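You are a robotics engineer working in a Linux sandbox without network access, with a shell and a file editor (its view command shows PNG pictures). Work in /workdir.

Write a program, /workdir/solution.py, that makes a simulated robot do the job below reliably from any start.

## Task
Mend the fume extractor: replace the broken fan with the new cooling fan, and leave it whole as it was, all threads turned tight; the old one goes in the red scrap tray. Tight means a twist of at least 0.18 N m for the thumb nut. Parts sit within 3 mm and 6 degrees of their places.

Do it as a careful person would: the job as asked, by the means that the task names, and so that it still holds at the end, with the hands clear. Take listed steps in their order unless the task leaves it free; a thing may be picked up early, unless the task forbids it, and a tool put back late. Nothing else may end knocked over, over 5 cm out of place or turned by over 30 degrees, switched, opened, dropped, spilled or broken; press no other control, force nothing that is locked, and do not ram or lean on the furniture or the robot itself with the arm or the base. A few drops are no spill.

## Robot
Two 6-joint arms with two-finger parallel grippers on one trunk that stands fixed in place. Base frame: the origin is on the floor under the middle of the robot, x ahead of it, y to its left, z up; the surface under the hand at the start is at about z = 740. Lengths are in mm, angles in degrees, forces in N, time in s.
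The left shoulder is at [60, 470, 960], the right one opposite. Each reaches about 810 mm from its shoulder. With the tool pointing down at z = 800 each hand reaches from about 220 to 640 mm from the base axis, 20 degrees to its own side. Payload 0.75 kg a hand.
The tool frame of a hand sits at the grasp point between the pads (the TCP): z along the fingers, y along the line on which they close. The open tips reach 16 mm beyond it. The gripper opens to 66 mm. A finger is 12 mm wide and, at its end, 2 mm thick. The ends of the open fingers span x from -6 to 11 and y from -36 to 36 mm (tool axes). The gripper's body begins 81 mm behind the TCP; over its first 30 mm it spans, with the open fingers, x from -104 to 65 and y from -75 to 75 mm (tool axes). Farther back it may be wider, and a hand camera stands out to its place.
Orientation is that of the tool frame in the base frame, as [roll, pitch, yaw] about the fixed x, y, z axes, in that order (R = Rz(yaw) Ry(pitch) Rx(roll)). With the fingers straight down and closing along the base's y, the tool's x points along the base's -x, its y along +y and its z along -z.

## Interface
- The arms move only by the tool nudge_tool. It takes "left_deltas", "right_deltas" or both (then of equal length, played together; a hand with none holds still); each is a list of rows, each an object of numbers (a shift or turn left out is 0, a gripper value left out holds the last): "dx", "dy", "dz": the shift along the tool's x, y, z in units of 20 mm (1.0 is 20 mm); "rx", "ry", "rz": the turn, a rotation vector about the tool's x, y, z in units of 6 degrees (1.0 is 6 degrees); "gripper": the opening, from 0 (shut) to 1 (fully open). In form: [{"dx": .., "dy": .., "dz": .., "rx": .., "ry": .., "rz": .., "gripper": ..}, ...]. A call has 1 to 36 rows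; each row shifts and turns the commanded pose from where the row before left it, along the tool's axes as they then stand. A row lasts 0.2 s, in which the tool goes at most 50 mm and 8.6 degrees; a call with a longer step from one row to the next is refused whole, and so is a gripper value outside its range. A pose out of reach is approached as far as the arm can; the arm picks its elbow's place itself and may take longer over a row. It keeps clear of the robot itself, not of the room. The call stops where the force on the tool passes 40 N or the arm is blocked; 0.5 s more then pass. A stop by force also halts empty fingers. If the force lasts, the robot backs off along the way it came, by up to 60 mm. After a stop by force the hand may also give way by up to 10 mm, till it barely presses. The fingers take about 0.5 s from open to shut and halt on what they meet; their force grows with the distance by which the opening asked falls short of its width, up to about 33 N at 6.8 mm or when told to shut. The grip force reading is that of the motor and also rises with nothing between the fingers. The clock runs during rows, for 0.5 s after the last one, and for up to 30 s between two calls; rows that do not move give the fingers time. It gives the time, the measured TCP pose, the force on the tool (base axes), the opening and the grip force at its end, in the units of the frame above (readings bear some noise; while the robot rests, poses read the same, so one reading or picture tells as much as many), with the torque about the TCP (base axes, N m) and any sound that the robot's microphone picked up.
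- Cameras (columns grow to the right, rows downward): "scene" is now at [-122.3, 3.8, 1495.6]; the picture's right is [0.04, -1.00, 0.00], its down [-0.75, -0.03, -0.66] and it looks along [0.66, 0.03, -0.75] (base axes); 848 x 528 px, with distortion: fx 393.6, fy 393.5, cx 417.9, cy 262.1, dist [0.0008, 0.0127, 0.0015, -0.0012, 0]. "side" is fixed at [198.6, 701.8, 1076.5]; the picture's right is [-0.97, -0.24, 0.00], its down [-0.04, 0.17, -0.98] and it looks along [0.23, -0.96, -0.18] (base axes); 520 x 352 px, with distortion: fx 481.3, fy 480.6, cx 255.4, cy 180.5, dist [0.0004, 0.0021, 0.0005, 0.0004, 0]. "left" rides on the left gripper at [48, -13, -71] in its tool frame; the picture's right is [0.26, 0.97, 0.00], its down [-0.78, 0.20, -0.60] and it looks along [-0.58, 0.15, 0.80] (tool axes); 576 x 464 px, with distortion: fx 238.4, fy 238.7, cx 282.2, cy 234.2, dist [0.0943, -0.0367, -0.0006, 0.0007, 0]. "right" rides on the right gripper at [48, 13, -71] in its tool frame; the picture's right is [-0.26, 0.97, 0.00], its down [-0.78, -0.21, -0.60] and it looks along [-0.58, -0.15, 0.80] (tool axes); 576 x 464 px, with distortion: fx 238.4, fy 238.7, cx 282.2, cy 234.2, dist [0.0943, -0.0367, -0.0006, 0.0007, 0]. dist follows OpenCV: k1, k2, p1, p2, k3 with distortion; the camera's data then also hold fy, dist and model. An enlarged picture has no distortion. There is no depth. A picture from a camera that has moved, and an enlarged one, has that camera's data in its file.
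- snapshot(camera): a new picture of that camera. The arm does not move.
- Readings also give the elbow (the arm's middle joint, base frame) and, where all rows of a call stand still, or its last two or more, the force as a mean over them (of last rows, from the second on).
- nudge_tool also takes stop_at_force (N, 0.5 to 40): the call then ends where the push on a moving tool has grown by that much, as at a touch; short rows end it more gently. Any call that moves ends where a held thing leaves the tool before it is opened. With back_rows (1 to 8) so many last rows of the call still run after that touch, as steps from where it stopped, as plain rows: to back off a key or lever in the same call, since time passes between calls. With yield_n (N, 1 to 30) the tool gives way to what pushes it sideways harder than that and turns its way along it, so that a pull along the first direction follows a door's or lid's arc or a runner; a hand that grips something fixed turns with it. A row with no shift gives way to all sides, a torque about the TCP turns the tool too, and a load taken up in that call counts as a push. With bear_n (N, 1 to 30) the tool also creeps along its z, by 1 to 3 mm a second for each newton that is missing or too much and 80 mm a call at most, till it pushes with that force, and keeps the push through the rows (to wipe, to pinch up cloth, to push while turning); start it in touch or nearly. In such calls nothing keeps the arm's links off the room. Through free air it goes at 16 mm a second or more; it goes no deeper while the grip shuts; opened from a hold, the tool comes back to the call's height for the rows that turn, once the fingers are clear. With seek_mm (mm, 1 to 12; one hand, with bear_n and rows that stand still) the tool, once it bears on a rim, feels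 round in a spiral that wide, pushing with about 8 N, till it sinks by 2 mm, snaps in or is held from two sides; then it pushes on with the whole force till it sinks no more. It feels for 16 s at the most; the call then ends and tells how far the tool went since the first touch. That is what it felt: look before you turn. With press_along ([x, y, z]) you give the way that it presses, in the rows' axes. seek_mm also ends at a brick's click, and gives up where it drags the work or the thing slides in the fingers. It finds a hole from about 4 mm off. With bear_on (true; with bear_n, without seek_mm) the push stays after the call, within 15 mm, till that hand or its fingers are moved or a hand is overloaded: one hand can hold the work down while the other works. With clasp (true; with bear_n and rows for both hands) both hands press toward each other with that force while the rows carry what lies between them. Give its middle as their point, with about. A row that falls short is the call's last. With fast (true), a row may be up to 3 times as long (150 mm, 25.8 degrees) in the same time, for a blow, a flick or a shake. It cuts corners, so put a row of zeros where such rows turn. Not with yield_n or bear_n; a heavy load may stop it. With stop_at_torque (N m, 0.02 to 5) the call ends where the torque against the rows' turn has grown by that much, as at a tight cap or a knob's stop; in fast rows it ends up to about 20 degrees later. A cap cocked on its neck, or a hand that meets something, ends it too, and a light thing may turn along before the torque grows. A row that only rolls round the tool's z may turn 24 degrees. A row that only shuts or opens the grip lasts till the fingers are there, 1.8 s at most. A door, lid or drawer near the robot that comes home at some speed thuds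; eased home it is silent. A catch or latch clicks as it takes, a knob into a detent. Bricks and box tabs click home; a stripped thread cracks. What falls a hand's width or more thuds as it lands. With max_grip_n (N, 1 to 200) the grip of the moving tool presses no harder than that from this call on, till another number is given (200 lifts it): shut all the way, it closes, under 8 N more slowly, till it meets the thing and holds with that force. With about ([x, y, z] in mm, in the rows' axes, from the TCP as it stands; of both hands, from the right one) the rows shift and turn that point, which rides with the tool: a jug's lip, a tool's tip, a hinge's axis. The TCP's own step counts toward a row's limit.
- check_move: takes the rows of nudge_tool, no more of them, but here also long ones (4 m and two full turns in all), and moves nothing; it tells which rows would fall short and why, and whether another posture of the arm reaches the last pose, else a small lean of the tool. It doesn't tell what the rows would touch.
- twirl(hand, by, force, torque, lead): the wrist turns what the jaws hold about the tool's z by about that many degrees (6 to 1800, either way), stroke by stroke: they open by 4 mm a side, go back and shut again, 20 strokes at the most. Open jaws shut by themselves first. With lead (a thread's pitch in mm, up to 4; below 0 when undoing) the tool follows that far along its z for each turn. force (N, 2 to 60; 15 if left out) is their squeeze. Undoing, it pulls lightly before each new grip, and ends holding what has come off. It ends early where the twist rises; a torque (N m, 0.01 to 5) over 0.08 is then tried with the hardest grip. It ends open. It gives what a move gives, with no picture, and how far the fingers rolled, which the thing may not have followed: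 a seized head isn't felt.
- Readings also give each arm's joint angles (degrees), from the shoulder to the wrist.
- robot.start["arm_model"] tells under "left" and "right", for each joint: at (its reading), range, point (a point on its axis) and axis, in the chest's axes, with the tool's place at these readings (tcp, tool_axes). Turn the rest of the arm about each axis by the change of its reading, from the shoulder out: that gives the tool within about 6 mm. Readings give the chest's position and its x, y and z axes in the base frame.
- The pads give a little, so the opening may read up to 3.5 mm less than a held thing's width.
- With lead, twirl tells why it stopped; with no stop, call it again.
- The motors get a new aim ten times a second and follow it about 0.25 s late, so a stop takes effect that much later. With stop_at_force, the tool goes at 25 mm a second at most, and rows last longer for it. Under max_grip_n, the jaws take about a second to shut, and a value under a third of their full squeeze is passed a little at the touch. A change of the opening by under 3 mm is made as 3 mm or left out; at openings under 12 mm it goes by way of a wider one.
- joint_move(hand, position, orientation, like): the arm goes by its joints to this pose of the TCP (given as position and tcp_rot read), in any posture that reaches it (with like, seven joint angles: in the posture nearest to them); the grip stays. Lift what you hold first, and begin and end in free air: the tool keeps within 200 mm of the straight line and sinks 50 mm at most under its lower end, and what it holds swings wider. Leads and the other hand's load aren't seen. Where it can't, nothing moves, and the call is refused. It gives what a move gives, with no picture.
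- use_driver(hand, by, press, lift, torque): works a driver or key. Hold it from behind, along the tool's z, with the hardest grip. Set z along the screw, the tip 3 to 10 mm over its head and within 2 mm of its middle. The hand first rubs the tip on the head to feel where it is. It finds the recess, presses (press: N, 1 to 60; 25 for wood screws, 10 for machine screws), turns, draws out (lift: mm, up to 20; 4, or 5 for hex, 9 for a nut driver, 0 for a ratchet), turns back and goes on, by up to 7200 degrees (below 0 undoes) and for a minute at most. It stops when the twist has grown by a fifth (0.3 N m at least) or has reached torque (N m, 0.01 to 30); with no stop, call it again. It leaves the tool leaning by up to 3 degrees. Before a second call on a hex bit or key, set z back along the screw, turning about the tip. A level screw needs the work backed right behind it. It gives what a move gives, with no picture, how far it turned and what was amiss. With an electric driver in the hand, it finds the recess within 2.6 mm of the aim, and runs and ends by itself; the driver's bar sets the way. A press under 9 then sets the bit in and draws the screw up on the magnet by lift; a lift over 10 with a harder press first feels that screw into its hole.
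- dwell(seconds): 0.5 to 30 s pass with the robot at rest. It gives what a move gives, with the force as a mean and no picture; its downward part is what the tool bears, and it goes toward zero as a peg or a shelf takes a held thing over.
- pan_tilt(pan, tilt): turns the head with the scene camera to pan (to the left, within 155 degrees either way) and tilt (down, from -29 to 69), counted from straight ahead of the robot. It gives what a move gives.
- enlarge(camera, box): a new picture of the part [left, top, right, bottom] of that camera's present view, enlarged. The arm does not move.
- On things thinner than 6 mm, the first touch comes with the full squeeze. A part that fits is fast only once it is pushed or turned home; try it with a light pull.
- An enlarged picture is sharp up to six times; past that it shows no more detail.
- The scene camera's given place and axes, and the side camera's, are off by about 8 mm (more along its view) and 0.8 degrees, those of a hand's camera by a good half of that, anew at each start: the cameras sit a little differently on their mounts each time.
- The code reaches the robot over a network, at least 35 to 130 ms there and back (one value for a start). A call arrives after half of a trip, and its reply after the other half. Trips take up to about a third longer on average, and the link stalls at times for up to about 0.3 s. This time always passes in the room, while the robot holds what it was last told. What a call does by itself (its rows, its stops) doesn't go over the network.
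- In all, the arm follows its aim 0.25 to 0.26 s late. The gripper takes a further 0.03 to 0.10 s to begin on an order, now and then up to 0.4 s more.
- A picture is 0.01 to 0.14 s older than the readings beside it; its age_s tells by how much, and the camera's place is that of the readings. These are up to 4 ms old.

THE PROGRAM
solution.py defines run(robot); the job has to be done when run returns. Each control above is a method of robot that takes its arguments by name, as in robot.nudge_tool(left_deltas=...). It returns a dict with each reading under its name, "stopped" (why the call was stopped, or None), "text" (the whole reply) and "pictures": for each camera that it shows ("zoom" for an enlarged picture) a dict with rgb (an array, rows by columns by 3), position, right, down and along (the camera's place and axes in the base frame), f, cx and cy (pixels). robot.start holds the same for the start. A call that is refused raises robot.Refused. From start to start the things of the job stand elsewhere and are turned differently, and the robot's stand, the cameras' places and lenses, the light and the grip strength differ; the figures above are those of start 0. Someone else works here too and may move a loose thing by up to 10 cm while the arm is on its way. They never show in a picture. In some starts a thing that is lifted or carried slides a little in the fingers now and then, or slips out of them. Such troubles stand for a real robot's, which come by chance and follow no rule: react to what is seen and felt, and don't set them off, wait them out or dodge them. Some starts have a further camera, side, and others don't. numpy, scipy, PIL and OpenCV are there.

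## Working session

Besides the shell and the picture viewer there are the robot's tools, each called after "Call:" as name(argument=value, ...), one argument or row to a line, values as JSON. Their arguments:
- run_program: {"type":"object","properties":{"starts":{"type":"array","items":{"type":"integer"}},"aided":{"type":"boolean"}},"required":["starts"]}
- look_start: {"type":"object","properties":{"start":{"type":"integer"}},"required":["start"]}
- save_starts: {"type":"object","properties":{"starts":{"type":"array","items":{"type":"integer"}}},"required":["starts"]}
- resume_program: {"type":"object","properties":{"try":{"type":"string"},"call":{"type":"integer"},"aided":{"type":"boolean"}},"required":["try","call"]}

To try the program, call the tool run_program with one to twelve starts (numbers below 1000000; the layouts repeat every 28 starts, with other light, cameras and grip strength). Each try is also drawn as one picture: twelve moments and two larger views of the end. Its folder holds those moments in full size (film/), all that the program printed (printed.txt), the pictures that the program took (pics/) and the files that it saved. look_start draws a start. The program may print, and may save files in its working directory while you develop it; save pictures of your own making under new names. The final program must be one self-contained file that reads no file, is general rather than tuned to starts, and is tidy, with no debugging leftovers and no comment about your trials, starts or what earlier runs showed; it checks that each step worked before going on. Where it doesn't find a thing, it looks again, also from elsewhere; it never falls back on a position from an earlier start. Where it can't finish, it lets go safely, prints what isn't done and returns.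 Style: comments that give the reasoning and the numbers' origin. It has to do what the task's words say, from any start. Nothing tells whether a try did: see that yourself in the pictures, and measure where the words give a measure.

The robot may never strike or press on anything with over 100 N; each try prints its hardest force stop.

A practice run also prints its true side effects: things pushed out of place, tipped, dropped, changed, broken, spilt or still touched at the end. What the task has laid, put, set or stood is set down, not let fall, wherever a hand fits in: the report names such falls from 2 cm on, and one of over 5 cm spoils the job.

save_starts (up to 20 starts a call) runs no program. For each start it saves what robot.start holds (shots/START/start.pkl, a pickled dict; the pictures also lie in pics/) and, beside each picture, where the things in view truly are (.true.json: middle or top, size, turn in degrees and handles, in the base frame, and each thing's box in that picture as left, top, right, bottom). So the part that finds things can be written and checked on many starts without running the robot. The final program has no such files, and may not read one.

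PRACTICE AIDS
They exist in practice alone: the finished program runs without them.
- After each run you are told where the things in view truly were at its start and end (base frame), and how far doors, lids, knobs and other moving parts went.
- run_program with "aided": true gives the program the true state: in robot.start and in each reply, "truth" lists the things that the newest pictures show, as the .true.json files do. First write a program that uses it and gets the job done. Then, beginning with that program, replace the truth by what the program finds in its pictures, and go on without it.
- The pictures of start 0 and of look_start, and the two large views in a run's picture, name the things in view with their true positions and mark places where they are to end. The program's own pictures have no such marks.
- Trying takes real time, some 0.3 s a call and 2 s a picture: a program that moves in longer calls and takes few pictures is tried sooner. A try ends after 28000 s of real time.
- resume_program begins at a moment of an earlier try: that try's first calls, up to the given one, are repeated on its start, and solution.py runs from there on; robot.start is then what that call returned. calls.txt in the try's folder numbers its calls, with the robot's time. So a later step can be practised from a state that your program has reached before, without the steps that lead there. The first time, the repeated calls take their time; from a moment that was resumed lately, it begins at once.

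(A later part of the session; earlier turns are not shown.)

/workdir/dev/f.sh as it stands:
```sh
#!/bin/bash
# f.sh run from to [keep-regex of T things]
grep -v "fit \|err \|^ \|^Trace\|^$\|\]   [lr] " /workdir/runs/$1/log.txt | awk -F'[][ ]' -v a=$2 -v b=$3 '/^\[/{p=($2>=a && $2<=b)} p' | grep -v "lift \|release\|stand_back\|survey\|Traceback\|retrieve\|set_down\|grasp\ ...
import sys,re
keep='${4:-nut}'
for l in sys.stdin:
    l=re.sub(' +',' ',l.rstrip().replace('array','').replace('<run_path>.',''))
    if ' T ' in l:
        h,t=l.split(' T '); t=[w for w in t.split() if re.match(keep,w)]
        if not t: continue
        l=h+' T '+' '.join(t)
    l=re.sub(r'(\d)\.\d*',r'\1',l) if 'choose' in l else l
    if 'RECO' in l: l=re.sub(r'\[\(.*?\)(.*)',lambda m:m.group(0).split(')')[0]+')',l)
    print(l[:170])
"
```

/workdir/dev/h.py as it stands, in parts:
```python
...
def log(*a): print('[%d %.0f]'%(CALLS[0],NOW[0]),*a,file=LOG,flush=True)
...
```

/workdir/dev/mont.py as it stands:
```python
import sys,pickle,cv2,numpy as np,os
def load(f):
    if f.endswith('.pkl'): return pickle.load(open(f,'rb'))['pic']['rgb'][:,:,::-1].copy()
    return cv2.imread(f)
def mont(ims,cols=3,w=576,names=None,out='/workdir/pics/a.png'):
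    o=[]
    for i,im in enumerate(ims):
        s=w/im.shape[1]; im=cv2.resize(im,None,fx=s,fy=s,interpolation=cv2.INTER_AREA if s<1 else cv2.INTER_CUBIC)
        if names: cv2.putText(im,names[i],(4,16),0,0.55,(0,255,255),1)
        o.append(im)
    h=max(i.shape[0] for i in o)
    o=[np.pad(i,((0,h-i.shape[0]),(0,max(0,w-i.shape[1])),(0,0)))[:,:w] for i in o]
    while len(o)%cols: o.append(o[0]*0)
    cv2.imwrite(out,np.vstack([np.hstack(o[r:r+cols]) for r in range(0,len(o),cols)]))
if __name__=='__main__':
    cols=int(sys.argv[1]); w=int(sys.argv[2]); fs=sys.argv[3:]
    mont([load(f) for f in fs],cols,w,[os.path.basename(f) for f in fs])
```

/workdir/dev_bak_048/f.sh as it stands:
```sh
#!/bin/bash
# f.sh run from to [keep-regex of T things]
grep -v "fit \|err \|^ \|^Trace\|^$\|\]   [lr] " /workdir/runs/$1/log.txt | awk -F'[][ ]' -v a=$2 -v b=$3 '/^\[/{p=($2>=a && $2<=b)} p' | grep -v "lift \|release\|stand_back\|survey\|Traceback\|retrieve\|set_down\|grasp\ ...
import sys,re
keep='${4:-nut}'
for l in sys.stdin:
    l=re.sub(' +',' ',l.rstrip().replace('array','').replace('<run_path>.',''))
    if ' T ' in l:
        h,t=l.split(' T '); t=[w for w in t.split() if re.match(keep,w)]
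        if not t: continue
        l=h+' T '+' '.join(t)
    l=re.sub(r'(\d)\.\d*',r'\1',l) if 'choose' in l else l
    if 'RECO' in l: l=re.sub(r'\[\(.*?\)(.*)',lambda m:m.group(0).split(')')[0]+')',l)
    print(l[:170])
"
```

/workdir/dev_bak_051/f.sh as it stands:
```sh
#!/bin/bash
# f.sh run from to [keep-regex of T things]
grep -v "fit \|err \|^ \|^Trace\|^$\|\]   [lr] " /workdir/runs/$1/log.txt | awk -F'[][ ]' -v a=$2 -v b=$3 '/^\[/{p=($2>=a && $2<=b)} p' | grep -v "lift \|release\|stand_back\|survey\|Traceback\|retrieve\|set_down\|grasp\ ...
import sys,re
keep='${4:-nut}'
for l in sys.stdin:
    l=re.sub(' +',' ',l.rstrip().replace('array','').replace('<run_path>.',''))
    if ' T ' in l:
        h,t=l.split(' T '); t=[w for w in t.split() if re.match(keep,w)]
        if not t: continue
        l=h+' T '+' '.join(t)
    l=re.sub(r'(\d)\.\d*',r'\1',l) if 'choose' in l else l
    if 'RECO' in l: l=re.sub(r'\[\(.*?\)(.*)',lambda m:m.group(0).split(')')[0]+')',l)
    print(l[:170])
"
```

Call:
run_program(
  starts=[216,217,218,219,220,221,222,223,224,225,226,227],
  aided=true,
)

```text
start 216: the program ran to its end; ended at 514 s after 243 calls; force stops 0; side effects: none; picture: runs/060_start216/film.png
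truly, at the start (base frame, mm): fume extractor base middle [405.0, 4.0, 797.0], turned -105.0 degrees; cooling fan middle [332.0, -156.0, 758.0], turned 112.0 degrees; fan shroud middle [405.0, 4.0, 800.0], turned -105.0 degrees; carbon filter middle [405.0, 4.0, 818.0], turned -105.0 degrees; intake grille middle [405.0, 4.0, 830.0], turned -105.0 degrees; thumb nut middle [421.0, 67.0, 842.0], turned -105.0 degrees; thumb nut middle [389.0, -59.0, 842.0], turned -105.0 degrees; red scrap tray top [393.0, -321.0, 752.0], turned 175.0 degrees; red scrap tray middle [393.0, -321.0, 763.0], turned 175.0 degrees; grey parts board middle [439.0, -53.0, 744.0], turned -88.0 degrees
truly, at the end (base frame, mm): fume extractor base middle [398.0, 8.0, 797.0], turned -99.0 degrees; cooling fan middle [395.0, -17.0, 798.0], turned 81.0 degrees; fan shroud middle [398.0, 8.0, 800.0], turned -99.0 degrees; carbon filter middle [398.0, 8.0, 818.0], turned -99.0 degrees; intake grille middle [398.0, 8.0, 830.0], turned -99.0 degrees; thumb nut middle [311.0, 154.0, 755.0], turned 90.0 degrees; thumb nut middle [500.0, -123.0, 755.0], turned 98.0 degrees; broken fan middle [385.0, -319.0, 762.0], turned -156.0 degrees; red scrap tray top [393.0, -320.0, 752.0], turned 175.0 degrees; red scrap tray middle [393.0, -320.0, 763.0], turned 175.0 degrees; orange cloth middle [654.0, 427.0, 766.0], its own corners [[540.0, 469.0, 741.0], [680.0, 443.0, 741.0], [796.0, 349.0, 741.0], [598.0, 468.0, 800.0]], 19% lying open
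{8: 43}
Looking from elsewhere, since the right hand's camera does not show its fingers well.
[sab cover 224] (226) Try 1 failed, since sabotage.
The cover has slipped out of the hand.
all done 243

start 217: the program ran to its end; ended at 590 s after 273 calls; force stops 0; side effects: none; picture: runs/060_start217/film.png
truly, at the start (base frame, mm): fume extractor base middle [496.0, 93.0, 797.0], turned -18.0 degrees; cooling fan middle [452.0, -41.0, 757.0], turned -26.0 degrees; fan shroud middle [496.0, 93.0, 800.0], turned -18.0 degrees; carbon filter middle [496.0, 93.0, 818.0], turned -18.0 degrees; intake grille middle [496.0, 93.0, 830.0], turned -18.0 degrees; thumb nut middle [434.0, 113.0, 842.0], turned -18.0 degrees; thumb nut middle [558.0, 74.0, 842.0], turned -18.0 degrees; red scrap tray top [608.0, -130.0, 752.0], turned 83.0 degrees; red scrap tray middle [608.0, -130.0, 763.0], turned 83.0 degrees; grey parts board middle [484.0, 145.0, 744.0], turned -45.0 degrees
truly, at the end (base frame, mm): fume extractor base middle [433.0, 185.0, 797.0], turned -10.0 degrees; cooling fan middle [458.0, 181.0, 798.0], turned 80.0 degrees; fan shroud middle [433.0, 185.0, 800.0], turned -10.0 degrees; carbon filter middle [433.0, 185.0, 818.0], turned -11.0 degrees; intake grille middle [433.0, 186.0, 830.0], turned -11.0 degrees; thumb nut middle [327.0, 320.0, 755.0], turned 173.0 degrees; thumb nut middle [406.0, 55.0, 755.0], turned 5.0 degrees; broken fan middle [609.0, -129.0, 762.0], turned -142.0 degrees; red scrap tray top [608.0, -130.0, 752.0], turned 83.0 degrees; orange cloth middle [302.0, 623.0, 766.0], its own corners [[192.0, 572.0, 741.0], [309.0, 653.0, 741.0], [457.0, 668.0, 741.0], [233.0, 612.0, 800.0]], 19%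 lying open; grey parts board middle [484.0, 145.0, 744.0], turned -45.0 degrees; fume extractor leaflet middle [691.0, 313.0, 873.0], turned -44.0 degrees; keypad leaflet middle [671.0, 643.0, 873.0], turned -45.0 degrees
{8: 31}
[sab cover 256] (258) Try 1 failed, since sabotage.
The cover has slipped out of the hand.
all done 273

start 218: the program ran to its end; ended at 807 s after 401 calls; force stops 0; side effects: none; picture: runs/060_start218/film.png
truly, at the start (base frame, mm): fume extractor base middle [442.0, -82.0, 797.0], turned -51.0 degrees; cooling fan middle [313.0, -246.0, 758.0], turned -23.0 degrees; fan shroud middle [442.0, -82.0, 800.0], turned -51.0 degrees; carbon filter middle [442.0, -82.0, 818.0], turned -51.0 degrees; intake grille middle [442.0, -82.0, 830.0], turned -51.0 degrees; thumb nut middle [401.0, -31.0, 842.0], turned -51.0 degrees; thumb nut middle [483.0, -132.0, 842.0], turned -51.0 degrees; red scrap tray top [461.0, -334.0, 752.0], turned -89.0 degrees; grey parts board middle [397.0, -90.0, 744.0], turned -89.0 degrees; red scrap tray middle [461.0, -334.0, 763.0], turned -89.0 degrees; fume extractor leaflet middle [665.0, -90.0, 873.0], turned -90.0 degrees
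truly, at the end (base frame, mm): fume extractor base middle [348.0, -22.0, 797.0], turned -54.0 degrees; cooling fan middle [363.0, -42.0, 798.0], turned 36.0 degrees; fan shroud middle [348.0, -22.0, 800.0], turned 126.0 degrees; carbon filter middle [348.0, -22.0, 818.0], turned 126.0 degrees; intake grille middle [348.0, -22.0, 830.0], turned -55.0 degrees; thumb nut middle [315.0, 159.0, 755.0], turned 46.0 degrees; thumb nut middle [299.0, -164.0, 755.0], turned 161.0 degrees; broken fan middle [463.0, -334.0, 762.0], turned -164.0 degrees; red scrap tray top [461.0, -334.0, 752.0], turned -89.0 degrees; grey parts board middle [397.0, -90.0, 744.0], turned -89.0 degrees; fume extractor leaflet middle [665.0, -90.0, 873.0], turned -90.0 degrees; orange cloth middle [604.0, 377.0, 766.0], its own corners [[490.0, 419.0, 741.0], [630.0, 393.0, 741.0], [746.0, 299.0, 741.0], [548.0, 418.0, 800.0]], 19% lying open; red scrap tray middle [461.0, -334.0, 763.0], turned -89.0 degrees
{4: 32}
[sab cover 133] (136) Try 1 failed, since sabotage.
The cover has slipped out of the hand.
(253) Try 1 failed, since the new fan is not where it was.
all done 401

start 219: the program ran to its end; ended at 1178 s after 522 calls; force stops 0; side effects: none; picture: runs/060_start219/film.png
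truly, at the start (base frame, mm): fume extractor base middle [421.0, 7.0, 797.0], turned -77.0 degrees; cooling fan middle [305.0, -115.0, 758.0], turned 70.0 degrees; fan shroud middle [421.0, 7.0, 800.0], turned -77.0 degrees; carbon filter middle [421.0, 7.0, 818.0], turned -77.0 degrees; intake grille middle [421.0, 7.0, 830.0], turned -77.0 degrees; thumb nut middle [406.0, 70.0, 842.0], turned -77.0 degrees; thumb nut middle [436.0, -57.0, 842.0], turned -77.0 degrees; red scrap tray top [503.0, -285.0, 752.0], turned -91.0 degrees; grey parts board middle [447.0, -39.0, 744.0], turned -91.0 degrees; red scrap tray middle [503.0, -285.0, 763.0], turned -91.0 degrees; fume extractor leaflet middle [715.0, -40.0, 873.0], turned -90.0 degrees
truly, at the end (base frame, mm): fume extractor base middle [376.0, 3.0, 797.0], turned -64.0 degrees; cooling fan middle [365.0, 26.0, 798.0], turned -64.0 degrees; cooling fan middle [387.0, -20.0, 798.0], turned -154.0 degrees; fan shroud middle [377.0, 4.0, 800.0], turned -64.0 degrees; carbon filter middle [377.0, 4.0, 818.0], turned 116.0 degrees; intake grille middle [376.0, 4.0, 830.0], turned 116.0 degrees; thumb nut middle [467.0, 111.0, 755.0], turned 98.0 degrees; thumb nut middle [363.0, -188.0, 755.0], turned 174.0 degrees; broken fan middle [501.0, -284.0, 762.0], turned -150.0 degrees; red scrap tray top [503.0, -285.0, 752.0], turned -91.0 degrees; grey parts board middle [447.0, -39.0, 744.0], turned -91.0 degrees; red scrap tray middle [503.0, -285.0, 763.0], turned -91.0 degrees; fume extractor leaflet middle [715.0, -40.0, 873.0], turned -90.0 degrees; orange cloth middle [654.0, 427.0, 766.0], its own corners [[540.0, 469.0, 741.0], [680.0, 443.0, 741.0], [796.0, 349.0, 741.0], [598.0, 468.0, 800.0]],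 19% lying open
{8: 55}
[sab cover 235] (238) Try 1 failed, since sabotage.
(272) Try 2 failed, since the cover is not where it was.
all done 522

start 220: the program ran to its end; ended at 583 s after 281 calls; force stops 0; side effects: none; picture: runs/060_start220/film.png
truly, at the start (base frame, mm): fume extractor base middle [443.0, 94.0, 797.0], turned -106.0 degrees; cooling fan middle [334.0, -110.0, 757.0], turned 50.0 degrees; fan shroud middle [443.0, 94.0, 800.0], turned -106.0 degrees; carbon filter middle [443.0, 94.0, 818.0], turned -106.0 degrees; intake grille middle [443.0, 94.0, 830.0], turned -106.0 degrees; thumb nut middle [461.0, 157.0, 842.0], turned -106.0 degrees; thumb nut middle [425.0, 31.0, 842.0], turned -106.0 degrees; red scrap tray top [424.0, -264.0, 752.0], turned 25.0 degrees; red scrap tray middle [424.0, -264.0, 763.0], turned 25.0 degrees; grey parts board middle [488.0, -14.0, 744.0], turned -89.0 degrees
truly, at the end (base frame, mm): fume extractor base middle [402.0, 38.0, 797.0], turned -102.0 degrees; cooling fan middle [397.0, 13.0, 798.0], turned -12.0 degrees; fan shroud middle [402.0, 38.0, 800.0], turned -102.0 degrees; carbon filter middle [403.0, 37.0, 818.0], turned -102.0 degrees; intake grille middle [402.0, 38.0, 830.0], turned -102.0 degrees; thumb nut middle [365.0, 214.0, 755.0], turned -97.0 degrees; thumb nut middle [486.0, -127.0, 755.0], turned -32.0 degrees; broken fan middle [423.0, -264.0, 762.0], turned 25.0 degrees; red scrap tray top [424.0, -264.0, 752.0], turned 25.0 degrees; grey parts board middle [488.0, -14.0, 744.0], turned -89.0 degrees; red scrap tray middle [424.0, -264.0, 763.0], turned 25.0 degrees; fume extractor leaflet middle [765.0, -40.0, 873.0], turned -90.0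 degrees
{4: 18}
[sab cover 142] (145) Try 1 failed, since sabotage.
The cover has slipped out of the hand.
all done 281

start 221: the program ran to its end; ended at 610 s after 279 calls; force stops 0; side effects: none; picture: runs/060_start221/film.png
truly, at the start (base frame, mm): fume extractor base middle [434.0, 6.0, 797.0], turned -56.0 degrees; cooling fan middle [370.0, -172.0, 758.0], turned 40.0 degrees; fan shroud middle [434.0, 6.0, 800.0], turned -56.0 degrees; carbon filter middle [434.0, 6.0, 818.0], turned -56.0 degrees; intake grille middle [434.0, 6.0, 830.0], turned -56.0 degrees; thumb nut middle [398.0, 60.0, 842.0], turned -56.0 degrees; thumb nut middle [471.0, -48.0, 842.0], turned -56.0 degrees; red scrap tray top [509.0, -316.0, 752.0], turned -89.0 degrees; red scrap tray middle [509.0, -316.0, 763.0], turned -89.0 degrees; grey parts board middle [445.0, -72.0, 744.0], turned -89.0 degrees; fume extractor leaflet middle [716.0, -40.0, 873.0], turned -90.0 degrees
truly, at the end (base frame, mm): fume extractor base middle [356.0, 23.0, 797.0], turned -63.0 degrees; cooling fan middle [345.0, 45.0, 798.0], turned -63.0 degrees; cooling fan middle [368.0, 0.0, 798.0], turned -63.0 degrees; fan shroud middle [356.0, 23.0, 800.0], turned -64.0 degrees; carbon filter middle [356.0, 23.0, 818.0], turned -63.0 degrees; intake grille middle [356.0, 23.0, 830.0], turned -63.0 degrees; thumb nut middle [440.0, 140.0, 755.0], turned -43.0 degrees; thumb nut middle [462.0, -142.0, 755.0], turned 97.0 degrees; broken fan middle [508.0, -316.0, 762.0], turned 16.0 degrees; red scrap tray top [509.0, -316.0, 752.0], turned -89.0 degrees; grey parts board middle [445.0, -72.0, 744.0], turned -89.0 degrees; red scrap tray middle [509.0, -316.0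, 763.0], turned -89.0 degrees; fume extractor leaflet middle [716.0, -40.0, 873.0], turned -90.0 degrees
{4: 20}
[sab cover 148] (150) Try 1 failed, since sabotage.
The cover has slipped out of the hand.
all done 279

start 222: the program ran to its end; ended at 773 s after 420 calls; force stops 0; side effects: none; picture: runs/060_start222/film.png
truly, at the start (base frame, mm): fume extractor base middle [388.0, 55.0, 797.0], turned -89.0 degrees; cooling fan middle [532.0, -107.0, 758.0], turned -169.0 degrees; fan shroud middle [388.0, 55.0, 800.0], turned -89.0 degrees; carbon filter middle [388.0, 56.0, 818.0], turned -89.0 degrees; intake grille middle [388.0, 56.0, 830.0], turned -89.0 degrees; thumb nut middle [387.0, 120.0, 842.0], turned -89.0 degrees; thumb nut middle [388.0, -9.0, 842.0], turned -89.0 degrees; red scrap tray top [502.0, -325.0, 752.0], turned -89.0 degrees; grey parts board middle [436.0, -81.0, 744.0], turned -89.0 degrees; red scrap tray middle [502.0, -325.0, 763.0], turned -89.0 degrees; fume extractor leaflet middle [716.0, -56.0, 873.0], turned -89.0 degrees
truly, at the end (base frame, mm): fume extractor base middle [323.0, -9.0, 797.0], turned -90.0 degrees; cooling fan middle [324.0, -34.0, 798.0], turned 90.0 degrees; fan shroud middle [323.0, -9.0, 800.0], turned -90.0 degrees; carbon filter middle [323.0, -10.0, 818.0], turned -90.0 degrees; intake grille middle [323.0, -10.0, 830.0], turned -90.0 degrees; thumb nut middle [328.0, 166.0, 755.0], turned 157.0 degrees; thumb nut middle [334.0, -196.0, 755.0], turned 23.0 degrees; broken fan middle [504.0, -324.0, 762.0], turned -164.0 degrees; red scrap tray top [502.0, -325.0, 752.0], turned -89.0 degrees; grey parts board middle [436.0, -81.0, 744.0], turned -89.0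 degrees; red scrap tray middle [502.0, -325.0, 763.0], turned -89.0 degrees; fume extractor leaflet middle [716.0, -56.0, 873.0], turned -89.0 degrees
{4: 7}
[sab cover 136] (139) Try 1 failed, since sabotage.
all done 420

start 223: the program ran to its end; ended at 546 s after 282 calls; force stops 0; side effects: none; picture: runs/060_start223/film.png
truly, at the start (base frame, mm): fume extractor base middle [454.0, -79.0, 797.0], turned -58.0 degrees; cooling fan middle [298.0, -116.0, 758.0], turned 84.0 degrees; fan shroud middle [454.0, -79.0, 800.0], turned -58.0 degrees; carbon filter middle [454.0, -79.0, 818.0], turned -58.0 degrees; intake grille middle [454.0, -79.0, 830.0], turned -58.0 degrees; thumb nut middle [419.0, -24.0, 842.0], turned -58.0 degrees; thumb nut middle [489.0, -134.0, 842.0], turned -58.0 degrees; red scrap tray top [410.0, -310.0, 752.0], turned -77.0 degrees; grey parts board middle [447.0, -52.0, 744.0], turned -91.0 degrees; red scrap tray middle [410.0, -310.0, 763.0], turned -77.0 degrees; fume extractor leaflet middle [718.0, 4.0, 873.0], turned -90.0 degrees
truly, at the end (base frame, mm): fume extractor base middle [384.0, -15.0, 797.0], turned -58.0 degrees; cooling fan middle [371.0, 7.0, 798.0], turned -58.0 degrees; cooling fan middle [398.0, -36.0, 798.0], turned 122.0 degrees; fan shroud middle [384.0, -15.0, 800.0], turned -58.0 degrees; carbon filter middle [385.0, -15.0, 818.0], turned -58.0 degrees; intake grille middle [384.0, -15.0, 830.0], turned -58.0 degrees; thumb nut middle [331.0, 164.0, 755.0], turned 81.0 degrees; thumb nut middle [345.0, -201.0, 755.0], turned 114.0 degrees; broken fan middle [412.0, -310.0, 762.0], turned -152.0 degrees; red scrap tray top [410.0, -310.0, 752.0], turned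 -77.0 degrees; grey parts board middle [447.0, -51.0, 744.0], turned -91.0 degrees; red scrap tray middle [410.0, -310.0, 763.0], turned -77.0 degrees; fume extractor leaflet middle [718.0, 4.0, 873.0], turned -90.0 degrees; orange cloth middle [654.0, 427.0, 766.0], its own corners [[540.0, 469.0, 741.0], [680.0, 443.0, 741.0], [796.0, 349.0, 741.0], [598.0, 468.0, 800.0]], 19% lying open
{4: 13}
[sab cover 151] (154) Try 1 failed, since sabotage.
The cover has slipped out of the hand.
all done 282

start 224: the program ran to its end; ended at 1110 s after 340 calls; force stops 0; side effects: none; picture: runs/060_start224/film.png
truly, at the start (base frame, mm): fume extractor base middle [479.0, 77.0, 797.0], turned -127.0 degrees; cooling fan middle [346.0, -87.0, 758.0], turned 75.0 degrees; fan shroud middle [479.0, 77.0, 800.0], turned -127.0 degrees; carbon filter middle [479.0, 77.0, 818.0], turned -127.0 degrees; intake grille middle [479.0, 77.0, 830.0], turned -127.0 degrees; thumb nut middle [519.0, 129.0, 842.0], turned -127.0 degrees; thumb nut middle [440.0, 26.0, 842.0], turned -127.0 degrees; red scrap tray top [501.0, -282.0, 752.0], turned -91.0 degrees; grey parts board middle [445.0, -37.0, 744.0], turned -91.0 degrees; red scrap tray middle [501.0, -282.0, 763.0], turned -91.0 degrees; fume extractor leaflet middle [715.0, -40.0, 873.0], turned -90.0 degrees
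truly, at the end (base frame, mm): fume extractor base middle [342.0, 71.0, 797.0], turned -94.0 degrees; cooling fan middle [344.0, 96.0, 798.0], turned -94.0 degrees; cooling fan middle [346.0, -87.0, 758.0], turned 75.0 degrees; fan shroud middle [457.0, 75.0, 760.0], turned -94.0 degrees; carbon filter middle [544.0, 230.0, 754.0], turned 1.0 degrees; intake grille middle [542.0, 89.0, 753.0], turned -90.0 degrees; thumb nut middle [343.0, 257.0, 755.0], turned 115.0 degrees; thumb nut middle [426.0, 234.0, 755.0], turned 69.0 degrees; broken fan middle [341.0, 45.0, 798.0], turned -94.0 degrees; red scrap tray top [501.0, -282.0, 752.0], turned -91.0 degrees; red scrap tray middle [501.0, -282.0, 763.0], turned -91.0 degrees; orange cloth middle [654.0, 427.0, 766.0], its own corners [[540.0, 469.0, 741.0], [680.0, 443.0, 741.0], [796.0, 349.0, 741.0], [598.0, 468.0, 800.0]], 19% lying open
{4: 25}
[sab cover 135] (138) Try 1 failed, since sabotage.
The cover has slipped out of the hand.
(186) Try 2 failed, since the fingers don't get past the top of the filter.
(300) Try 3 failed, since no hand can bring the grille to its place.
(310) Try 4 failed, since no hand can bring the grille to its place.
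(320) Try 5 failed, since no hand can bring the grille to its place.
(330) Try 6 failed, since no hand can bring the grille to its place.
(340) Try 7 failed, since no hand can bring the grille to its place.
FAILED 4 lift off the cover 340 Trouble('7 tries failed')
extractor[335  82 748  86] scrap[ 489 -269  748   89] new[335 -75 748  75] thumb[417 246 748 -31] thumb[336 267 748  -1] grille[537 101 773 -90] filter[540 243 748 180] shroud[439 115 719  88]

start 225: the program ran to its end; ended at 1563 s after 619 calls; force stops 0; side effects: none; picture: runs/060_start225/film.png
truly, at the start (base frame, mm): fume extractor base middle [461.0, -62.0, 797.0], turned -101.0 degrees; cooling fan middle [300.0, -72.0, 758.0], turned 40.0 degrees; fan shroud middle [461.0, -62.0, 800.0], turned -101.0 degrees; carbon filter middle [461.0, -62.0, 818.0], turned -101.0 degrees; intake grille middle [461.0, -62.0, 830.0], turned -101.0 degrees; thumb nut middle [473.0, 2.0, 842.0], turned -101.0 degrees; thumb nut middle [449.0, -126.0, 842.0], turned -101.0 degrees; red scrap tray top [503.0, -264.0, 752.0], turned -89.0 degrees; red scrap tray middle [503.0, -264.0, 763.0], turned -89.0 degrees; grey parts board middle [437.0, -20.0, 744.0], turned -89.0 degrees
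truly, at the end (base frame, mm): fume extractor base middle [397.0, -25.0, 797.0], turned -71.0 degrees; cooling fan middle [406.0, -48.0, 798.0], turned 19.0 degrees; fan shroud middle [398.0, -24.0, 800.0], turned 109.0 degrees; carbon filter middle [398.0, -25.0, 818.0], turned -71.0 degrees; intake grille middle [398.0, -25.0, 830.0], turned -71.0 degrees; thumb nut middle [334.0, 148.0, 755.0], turned 20.0 degrees; thumb nut middle [520.0, -151.0, 755.0], turned 85.0 degrees; broken fan middle [502.0, -263.0, 762.0], turned -148.0 degrees; red scrap tray top [504.0, -264.0, 752.0], turned -89.0 degrees; grey parts board middle [437.0, -20.0, 744.0], turned -89.0 degrees; red scrap tray middle [504.0, -264.0, 763.0], turned -89.0 degrees; fume extractor leaflet middle [713.0, -31.0, 873.0], turned -89.0 degrees
{8: 13}
[sab cover 242] ! 244 ['heard: thud']
(245) Try 1 failed, since sabotage.
The cover has slipped out of the hand.
(385) Try 2 failed, since no hand can bring the shroud to its place.
(406) Try 3 failed, since no hand can bring the shroud to its place.
(427) Try 4 failed, since no hand can bring the shroud to its place.
(560) Try 5 failed, since the left hand was stopped: stopped in row 1 (left hand): the held thing left the tool; the commanded pose is now the measured one.
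The grille has slipped out of the hand.
all done 619

start 226: the program ran to its end; ended at 864 s after 448 calls; force stops 0; side effects: none; picture: runs/060_start226/film.png
truly, at the start (base frame, mm): fume extractor base middle [468.0, 71.0, 797.0], turned -50.0 degrees; cooling fan middle [301.0, -93.0, 758.0], turned 117.0 degrees; fan shroud middle [468.0, 71.0, 800.0], turned -50.0 degrees; carbon filter middle [468.0, 71.0, 818.0], turned -50.0 degrees; intake grille middle [468.0, 71.0, 830.0], turned -50.0 degrees; thumb nut middle [427.0, 122.0, 842.0], turned -50.0 degrees; thumb nut middle [510.0, 21.0, 842.0], turned -50.0 degrees; red scrap tray top [414.0, -332.0, 752.0], turned 90.0 degrees; grey parts board middle [446.0, -57.0, 744.0], turned -90.0 degrees; red scrap tray middle [414.0, -332.0, 763.0], turned 90.0 degrees; blue tape gun middle [549.0, 784.0, 769.0], turned 10.0 degrees; fume extractor leaflet middle [715.0, -90.0, 873.0], turned -90.0 degrees; brown carton right bottom flap middle [448.0, 1010.0, 744.0], turned to -0.0 degrees (shut 90.0, open 0.0)
truly, at the end (base frame, mm): fume extractor base middle [376.0, 2.0, 797.0], turned -59.0 degrees; cooling fan middle [389.0, -20.0, 798.0], turned 121.0 degrees; fan shroud middle [376.0, 2.0, 800.0], turned -59.0 degrees; carbon filter middle [376.0, 2.0, 818.0], turned -59.0 degrees; intake grille middle [376.0, 3.0, 830.0], turned 121.0 degrees; thumb nut middle [444.0, 135.0, 755.0], turned -115.0 degrees; thumb nut middle [347.0, -192.0, 755.0], turned 92.0 degrees; broken fan middle [416.0, -331.0, 762.0], turned -165.0 degrees; red scrap tray top [414.0, -332.0, 752.0], turned 90.0 degrees; grey parts board middle [446.0, -57.0, 744.0], turned -90.0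 degrees; fume extractor leaflet middle [715.0, -90.0, 873.0], turned -90.0 degrees; red scrap tray middle [414.0, -332.0, 763.0], turned 90.0 degrees; orange cloth middle [654.0, 377.0, 766.0], its own corners [[540.0, 419.0, 741.0], [680.0, 393.0, 741.0], [796.0, 299.0, 741.0], [598.0, 418.0, 800.0]], 19% lying open
truly, parts that move: brown carton right bottom flap turns from 90 (shut) to 0 (open) degrees: -0 at the start, -0 to -0 on the way, -0 at the end
{8: 6}
[sab cover 229] (231) Try 1 failed, since sabotage.
The cover has slipped out of the hand.
all done 448

start 227: the program ran to its end; ended at 607 s after 326 calls; force stops 0; side effects: none; picture: runs/060_start227/film.png
truly, at the start (base frame, mm): fume extractor base middle [461.0, 110.0, 797.0], turned -74.0 degrees; cooling fan middle [512.0, -101.0, 758.0], turned -176.0 degrees; fan shroud middle [461.0, 110.0, 800.0], turned -74.0 degrees; carbon filter middle [461.0, 110.0, 818.0], turned -74.0 degrees; intake grille middle [461.0, 110.0, 830.0], turned -74.0 degrees; thumb nut middle [443.0, 173.0, 842.0], turned -74.0 degrees; thumb nut middle [480.0, 48.0, 842.0], turned -74.0 degrees; red scrap tray top [324.0, -257.0, 752.0], turned 77.0 degrees; grey parts board middle [429.0, -4.0, 744.0], turned -92.0 degrees; red scrap tray middle [324.0, -257.0, 763.0], turned 77.0 degrees; orange cloth middle [654.0, 427.0, 766.0], its own corners [[540.0, 469.0, 741.0], [680.0, 443.0, 741.0], [796.0, 349.0, 741.0], [598.0, 468.0, 800.0]], 19% lying open
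truly, at the end (base frame, mm): fume extractor base middle [348.0, 14.0, 797.0], turned -73.0 degrees; cooling fan middle [341.0, 38.0, 798.0], turned -73.0 degrees; cooling fan middle [356.0, -10.0, 798.0], turned -73.0 degrees; fan shroud middle [349.0, 13.0, 800.0], turned -73.0 degrees; carbon filter middle [349.0, 13.0, 818.0], turned -73.0 degrees; intake grille middle [349.0, 13.0, 830.0], turned -73.0 degrees; thumb nut middle [452.0, 125.0, 755.0], turned 4.0 degrees; thumb nut middle [424.0, -157.0, 755.0], turned 96.0 degrees; broken fan middle [326.0, -257.0, 762.0], turned -147.0 degrees; red scrap tray top [324.0, -257.0, 752.0], turned 77.0 degrees; grey parts board middle [429.0, -4.0, 744.0], turned -92.0 degrees; red scrap tray middle [324.0, -257.0, 763.0], turned 77.0 degrees; fume extractor leaflet middle [710.0, -31.0, 873.0], turned -92.0 degrees
{4: 40}
[sab cover 136] (139) Try 1 failed, since sabotage.
all done 326
```

```bash
cd /workdir/dev; ./f.sh 060_start224 135 310 'shroud|filter|grille' | grep -v "rel \|load \|False" | cut -c1-150 | awk '!/ T /|| !s++%3' | head -70
```

```text
[135 297] T shroud[342,71,867]/-94/0 filter[342,71,885]/-94/0 grille[342,71,897]/-94/0
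[135 297] SABOTAGE cover cross
Trouble: sabotage
[146 309] RECO filter [419.6 96.3 757.1] [512.6 94.7 765.1 83.5 0.5] [(210, 1.0, 0, 758)
[166 477] choose filter ('left', 'lean -16', [([512, 94, 758, -96])])
[166 477] choose filter ('left', 'lean 16', [([512, 94, 758, -96]), ([535, 244, 748 , -0])])
Trouble: the fingers don't get past the top of the filter
[195 504] RECO filter [423.6 96.3 757.1] [514.3 94.7 765.4 -95.3 1. ] [(210, 1.0, 0, 758)
[215 661] choose filter ('left', 'lean -16', [([514, 94, 758, -95])])
[215 661] choose filter ('left', 'lean 16', [([514, 94, 758, -95]), ([535, 244, 748 , -0])])
[256 710] RECO grille [535.4 78.7 755. ] [528.8 90.8 753.4 83.8 0.9] [(360, 0.95, 0, 748)
[258 710] RECO filter [540.7 174.7 757.1] [540. 243.4 756.5 179.8 0.7] [(210, 1.0, 0, 750)
[263 757] choose grille ('left', 'lean -30', [([528, 90, 748, -96])])
[263 757] choose grille ('left', 'lean -30', [([528, 90, 748, -96]), ([533, 104, 748 , -90])])
[294 800] RECO grille [563.5 86.4 755. ] [537.5 95.7 784. -90. 9.1] [(376, 1.0, 9, 779)
[300 852] choose grille ('left', 'lean -36', [([538, 95, 779 , 90 ])])
[300 852] choose grille None
[300 852] choose grille None
[300 852] choose grille None
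Trouble: no hand can bring the grille to its place
[304 864] RECO grille [555.6 90.5 755. ] [535.8 100.5 778. -89.5 9.2] [(377, 1.0, 9, 773)
[310 915] choose grille ('left', 'lean -36', [([536, 100, 773 , -89])])
[310 915] choose grille None
[310 915] choose grille None
[310 915] choose grille None
Trouble: no hand can bring the grille to its place
```

View /workdir/runs/060_start224/film.png

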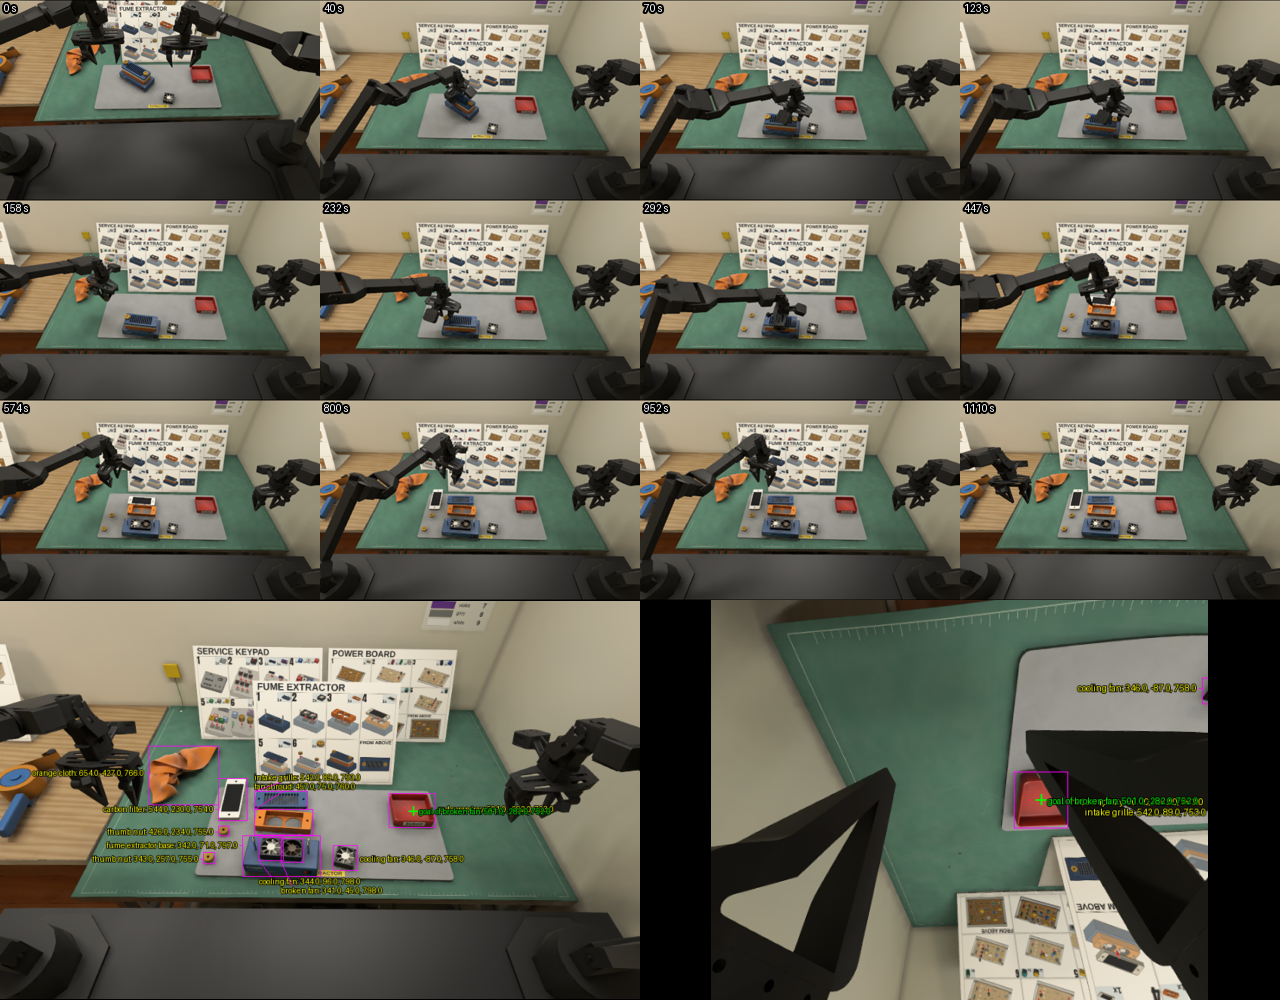

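```bash
cd /workdir/runs; cat > /workdir/dev/l.sh <<'EOF'
#!/bin/bash
# l.sh run from to [drop-regex]
awk -F'[][ ]' -v a=$2 -v b=$3 '/^\[/{p=($2>=a && $2<=b)} p' /workdir/runs/$1/log.txt | grep -v "^ \|^Trace\|^$\|^During" | grep -v "${4:-zzzz}" | sed 's/  */ /g; s/array//g; s/<run_path>.//' | cut -c1-${W:-150}
EOF
chmod +x /workdir/dev/l.sh; /workdir/dev/l.sh 060_start224 252 294 " T \|RECO shr\|choose"; /workdir/dev/l.sh 060_start224 138 166 | grep "RECO\| T "
```

```text
[252 707] l 4 [544.3 225.7 789.6] F [ 1.4 -1.6 -3.7] Tz -0.07 gap 66.1 
[253 710] l 12 [66] [415.1 126.3 966.4] F [ 1.2 -0.9 -1.5] Tz 0.01 gap 66.1 
[254 710] fit look extractor 0.62 153 [ 5.2 -5.1 1.9 -5.6 -0.5 -0.4]
[256 710] RECO grille [535.4 78.7 755. ] [528.8 90.8 753.4 83.8 0.9] [(360, 0.95, 0, 748)]
[258 710] RECO filter [540.7 174.7 757.1] [540. 243.4 756.5 179.8 0.7] [(210, 1.0, 0, 750)]
[262 757] l 12 [319.8 406.9 978.5] F [ 4.2 -1.6 0.3] Tz -0.04 gap 66.1 
[263 757] grasp left grille
[264 763] l 19 [66] [537.5 81.9 898.2] F [-9.4 5.3 -1.1] Tz 0.12 gap 66.1 
[265 765] l 7 [538.2 80.9 820.4] F [ 0.1 -0.4 2.5] Tz -0.07 gap 66.1 
[266 765] fit look grille 1.00 355 [-2.2 -2.6 -2.2 1.6 0. 0. ]
[266 765] err left [-0.7 0.1 0.1 0.7 -0.5 1.8] [-9.2 12.7 2.2]
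[267 767] l 6 [533.4 82.4 783.3] F [ 1.6 -0.3 1.6] Tz -0.04 gap 66.1 
[268 767] fit look grille 0.99 379 [ 0.3 -0.9 -0.1 -0.2 -0. -0.1]
[268 767] err left [-0.7 0.1 0.1 0.7 -0.6 1.8] [-9.1 12.7 2.1]
[269 768] l 2 [529.5 82.5 781.3] F [-3.9 2.6 1.7] Tz 0.03 gap 66.1 
[270 768] fit look grille 1.00 389 [ 0.2 0. 0.5 -0.1 -0. -0. ]
[270 768] err left [-0.7 0.1 0.1 0.7 -0.6 1.8] [-9.1 12.7 2.1]
[271 769] l 2 [530.9 82.3 780.4] F [-1. 0.2 1.6] Tz -0.11 gap 66.1 
[272 769] fit look grille 0.98 384 [-0.5 0.1 -0.5 -0.1 0. 0. ]
[272 769] err left [-0.7 0.1 0.1 0.7 -0.6 1.8] [-9.1 12.7 2.1]
[273 770] l 4 [532.5 80.9 770.5] F [-4. 2.1 2.9] Tz -0.1 gap 66.1 
[274 770] fit look grille 0.98 384 [ 0.4 -0.2 0.4 0.1 -0. 0. ]
[274 770] err left [-0.7 0.1 0. 0.7 -0.6 1.8] [-9.1 12.8 2.1]
[275 772] l 3 [532.2 81.5 763.2] F [ 0.1 -1. 2.2] Tz -0.11 gap 66.1 
[276 773] l 2 [49] [532. 81.4 763.2] F [1.1 0.9 0.6] Tz 0.01 gap 57.0 grip 27 
[276 773] lift left
[277 777] l 19 [531.7 82.3 828. ] F [ 0.4 -0.4 -4. ] Tz 0.1 gap 57.0 grip 26 
[278 777] fit find_load grille 0.83 313 [ 0.4 0.8 -0. 0.1 -0. -0.1]
[278 777] load [-2.6 -0.1 18.1] tilt 30
[278 777] set_down left
[279 779] l 6 [539. 96.2 893.8] F [11. -6.6 -1. ] Tz -0.1 gap 57.0 grip 27 
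[280 781] l 7 [538.1 95.7 817.3] F [ 1.1 -0.7 1.8] Tz -0.11 gap 57.0 grip 26 
[281 782] l 4 [538.2 95.3 809.1] F [0.3 1. 1.6] Tz -0.09 gap 57.0 grip 26 
[282 784] l 4 [537.8 95.1 802.6] F [ 0.5 -0.7 0.9] Tz -0.09 gap 57.0 grip 27 
[283 785] l 4 [537.3 95.2 794.4] F [-0.1 0.5 1.3] Tz -0.07 gap 57.0 grip 26 
[284 786] l 4 [537.3 94.5 788.6] F [ 1.4 -0.7 2.3] Tz -0.09 gap 57.0 grip 26 
[285 788] l 4 [536.8 94.7 780.7] F [-0.7 0.6 1.9] Tz -0.11 gap 57.0 grip 27 
[286 789] l 4 [536.9 94.1 775.7] F [-1.9 2.5 1.3] Tz -0.11 gap 57.0 grip 27 
[287 791] l 4 [537.6 93.8 769.5] F [-4.3 2. 1.9] Tz -0.07 gap 57.0 grip 26 
[288 792] l 5 [538.8 93.1 763.7] F [-8.4 4.6 3.5] Tz 0.16 gap 57.0 grip 26 q6 98.6 
[288 792] release left grille
[289 793] l 2 [66] [538.9 93.1 763.8] F [ 0.2 0.2 -1.5] Tz 0.08 gap 66.1 
[290 795] l 5 [537.8 93.7 784.3] F [ 8.8 -5.3 -4.4] Tz 0.11 gap 66.1 
[291 800] l 24 [66] [495.1 122.9 959.3] F [ 3.4 -3.4 1.9] Tz 0.01 gap 66.1 
[292 800] fit look extractor 0.79 50 [-0.1 4.6 -0.6 12.1 -1.8 -0.4]
[292 800] err left [ 0.5 -0.7 -0.9 -5.2 -6.8 2.9] [-69.6 16.4 3.7]
[294 800] RECO grille [563.5 86.4 755. ] [537.5 95.7 784. -90. 9.1] [(376, 1.0, 9, 779)]
[143 309] T fan[344,96,798]/-94/0 shroud[458,75,760]/-94/180 filter[519,80,764]/-97/180 grille[533,78,753]/-95/180 broken[341,45,798]/-94/0
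[143 309] RECO grille [ 671.8 -187.2 755. ] False [(92, 0.24, 3, 771), (72, 0.2, 62, 781), (52, 0.16, 32, 781)]
[144 309] RECO grille [439.1 115.3 738. ] False [(80, 0.23, 25, 838), (63, 0.17, 21, 845), (54, 0.15, 48, 797)]
[146 309] RECO filter [419.6 96.3 757.1] [512.6 94.7 765.1 83.5 0.5] [(210, 1.0, 0, 758), (115, 0.56, 9, 781)]
[148 309] RECO shroud [427.5 88.2 764.8] False [(100, 0.5, 7, 770), (78, 0.39, 26, 788), (73, 0.36, 29, 775)]
[149 309] RECO shroud [539.2 62.7 764.8] False [(91, 0.45, 4, 765), (86, 0.43, 7, 771), (76, 0.37, 39, 766)]
[153 382] RECO grille [599.5 85.9 755. ] False [(90, 0.23, 29, 807), (74, 0.19, 11, 801), (64, 0.16, 20, 751)]
[154 382] RECO grille [439.1 115.3 738. ] False [(68, 0.18, 51, 811), (53, 0.19, 58, 876), (44, 0.12, 23, 803)]
[156 382] RECO shroud [431.6 92.2 764.8] False [(90, 0.49, 0, 746), (87, 0.4, 36, 750), (77, 0.35, 34, 750)]
[157 382] RECO shroud [426. -23.8 764.8] False [(85, 0.4, 27, 751), (66, 0.36, 14, 763), (50, 0.32, 5, 790)]
[161 435] RECO grille [439.1 115.3 738. ] False [(103, 0.29, 2, 814), (79, 0.22, 33, 851), (66, 0.19, 18, 757)]
[163 435] RECO shroud [427.6 96.2 764.8] False [(96, 0.46, 16, 767), (93, 0.46, 12, 768), (78, 0.45, 2, 788)]
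[164 435] RECO shroud [543.6 94.6 764.8] False [(92, 0.44, 16, 767), (76, 0.39, 20, 784), (64, 0.34, 15, 784)]
```

```bash
cd /workdir/dev; cat pic.py; ls ../runs/060_start224/pics | sed -n '95,110p' | tr '\n' ' '; python3 pic.py 3 520 060_start224:146 060_start224:256 060_start224:156 059_start204:258 059_start204:256 059_start204:291
```

```text
# pic.py cols width run:call ...  -> montage of the pictures taken at these calls
import sys,glob,re
from mont import *
ims=[];names=[]
for a in sys.argv[3:]:
    run,call=a.split(':'); k=0; found=None
    for l in open('/workdir/runs/%s/calls.txt'%run):
        w=l.split()
        if len(w)>3 and w[3] in('snapshot','enlarge'):
            k+=1
            if int(w[0])>=int(call): found=k; break
    f=[x for x in sorted(glob.glob('/workdir/runs/%s/pics/*.png'%run),key=lambda x:int(x.split('/')[-1].split('_')[0])) if '/000_' not in x][found-1]
    ims.append(load(f)); names.append(a+' '+f.split('/')[-1])
mont(ims,int(sys.argv[1]),int(sys.argv[2]),names)
164_left.json 164_left.png 171_left.json 171_left.png 172_left.json 172_left.png 173_zoom.json 173_zoom.png 174_zoom.json 174_zoom.png 175_left.json 175_left.png 177_zoom.json 177_zoom.png 178_left.json 178_left.png Traceback (most recent call last):
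  File "/workdir/dev/pic.py", line 12, in <module>
    f=[x for x in sorted(glob.glob('/workdir/runs/%s/pics/*.png'%run),key=lambda x:int(x.split('/')[-1].split('_')[0])) if '/000_' not in x][found-1]
      ~~~~~~~~~~~~~~~~~~~~~~~~~~~~~~~~~~~~~~~~~~~~~~~~~~~~~~~~~~~~~~~~~~~~~~~~~~~~~~~~~~~~~~~~~~~~~~~~~~~~~~~~~~~~~~~~~~~~~~~~~~~~~~~~~~~~~~^^^^^^^^^
IndexError: list index out of range
```

View /workdir/pics/a.png

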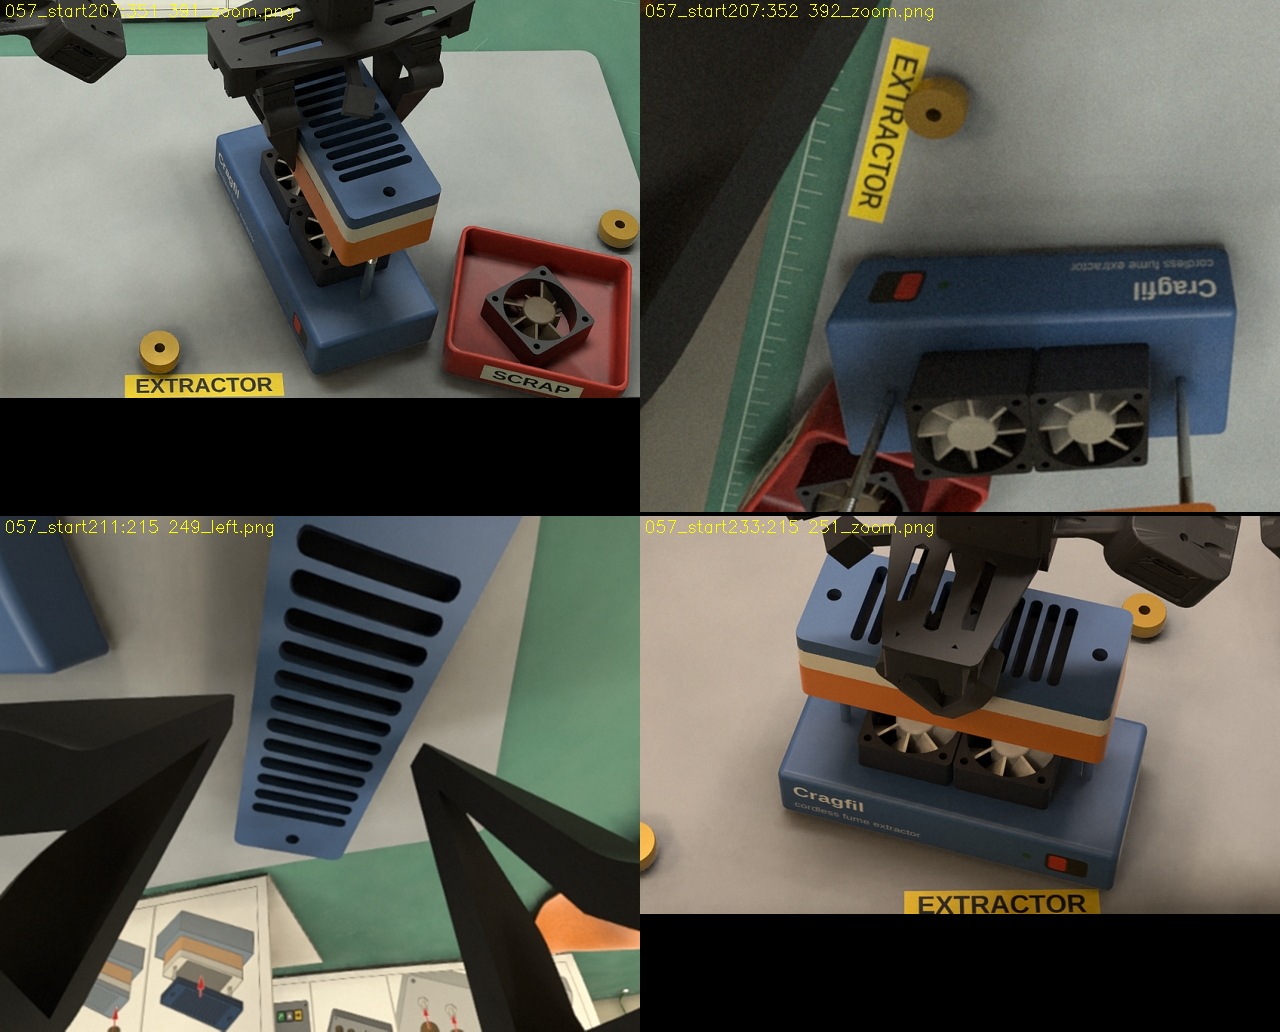

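```bash
cd /workdir/dev; cat > rp.py <<'EOF'
# rp.py cols width run:call ... -> montage of saved recognise views
import sys,pickle
from mont import *
ims=[pickle.load(open('/workdir/runs/%s/r%04d.pkl'%(a.split(':')[0],int(a.split(':')[1])),'rb'))['pic']['rgb'] for a in sys.argv[3:]]
mont(ims,int(sys.argv[1]),int(sys.argv[2]),sys.argv[3:])
EOF
cat mont.py; python3 rp.py 3 480 060_start224:146 060_start224:256 060_start224:156 059_start204:258 059_start204:256 059_start204:291
```

```text
import sys,pickle,cv2,numpy as np,os
def load(f):
    if f.endswith('.pkl'): return pickle.load(open(f,'rb'))['pic']['rgb'][:,:,::-1].copy()
    return cv2.imread(f)
def mont(ims,cols=3,w=576,names=None,out='/workdir/pics/a.png'):
    o=[]
    for i,im in enumerate(ims):
        s=w/im.shape[1]; im=cv2.resize(im,None,fx=s,fy=s,interpolation=cv2.INTER_AREA if s<1 else cv2.INTER_CUBIC)
        if names: cv2.putText(im,names[i],(4,16),0,0.55,(0,255,255),1)
        o.append(im)
    h=max(i.shape[0] for i in o)
    o=[np.pad(i,((0,h-i.shape[0]),(0,max(0,w-i.shape[1])),(0,0)))[:,:w] for i in o]
    while len(o)%cols: o.append(o[0]*0)
    cv2.imwrite(out,np.vstack([np.hstack(o[r:r+cols]) for r in range(0,len(o),cols)]))
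if __name__=='__main__':
    cols=int(sys.argv[1]); w=int(sys.argv[2]); fs=sys.argv[3:]
    mont([load(f) for f in fs],cols,w,[os.path.basename(f) for f in fs])
```

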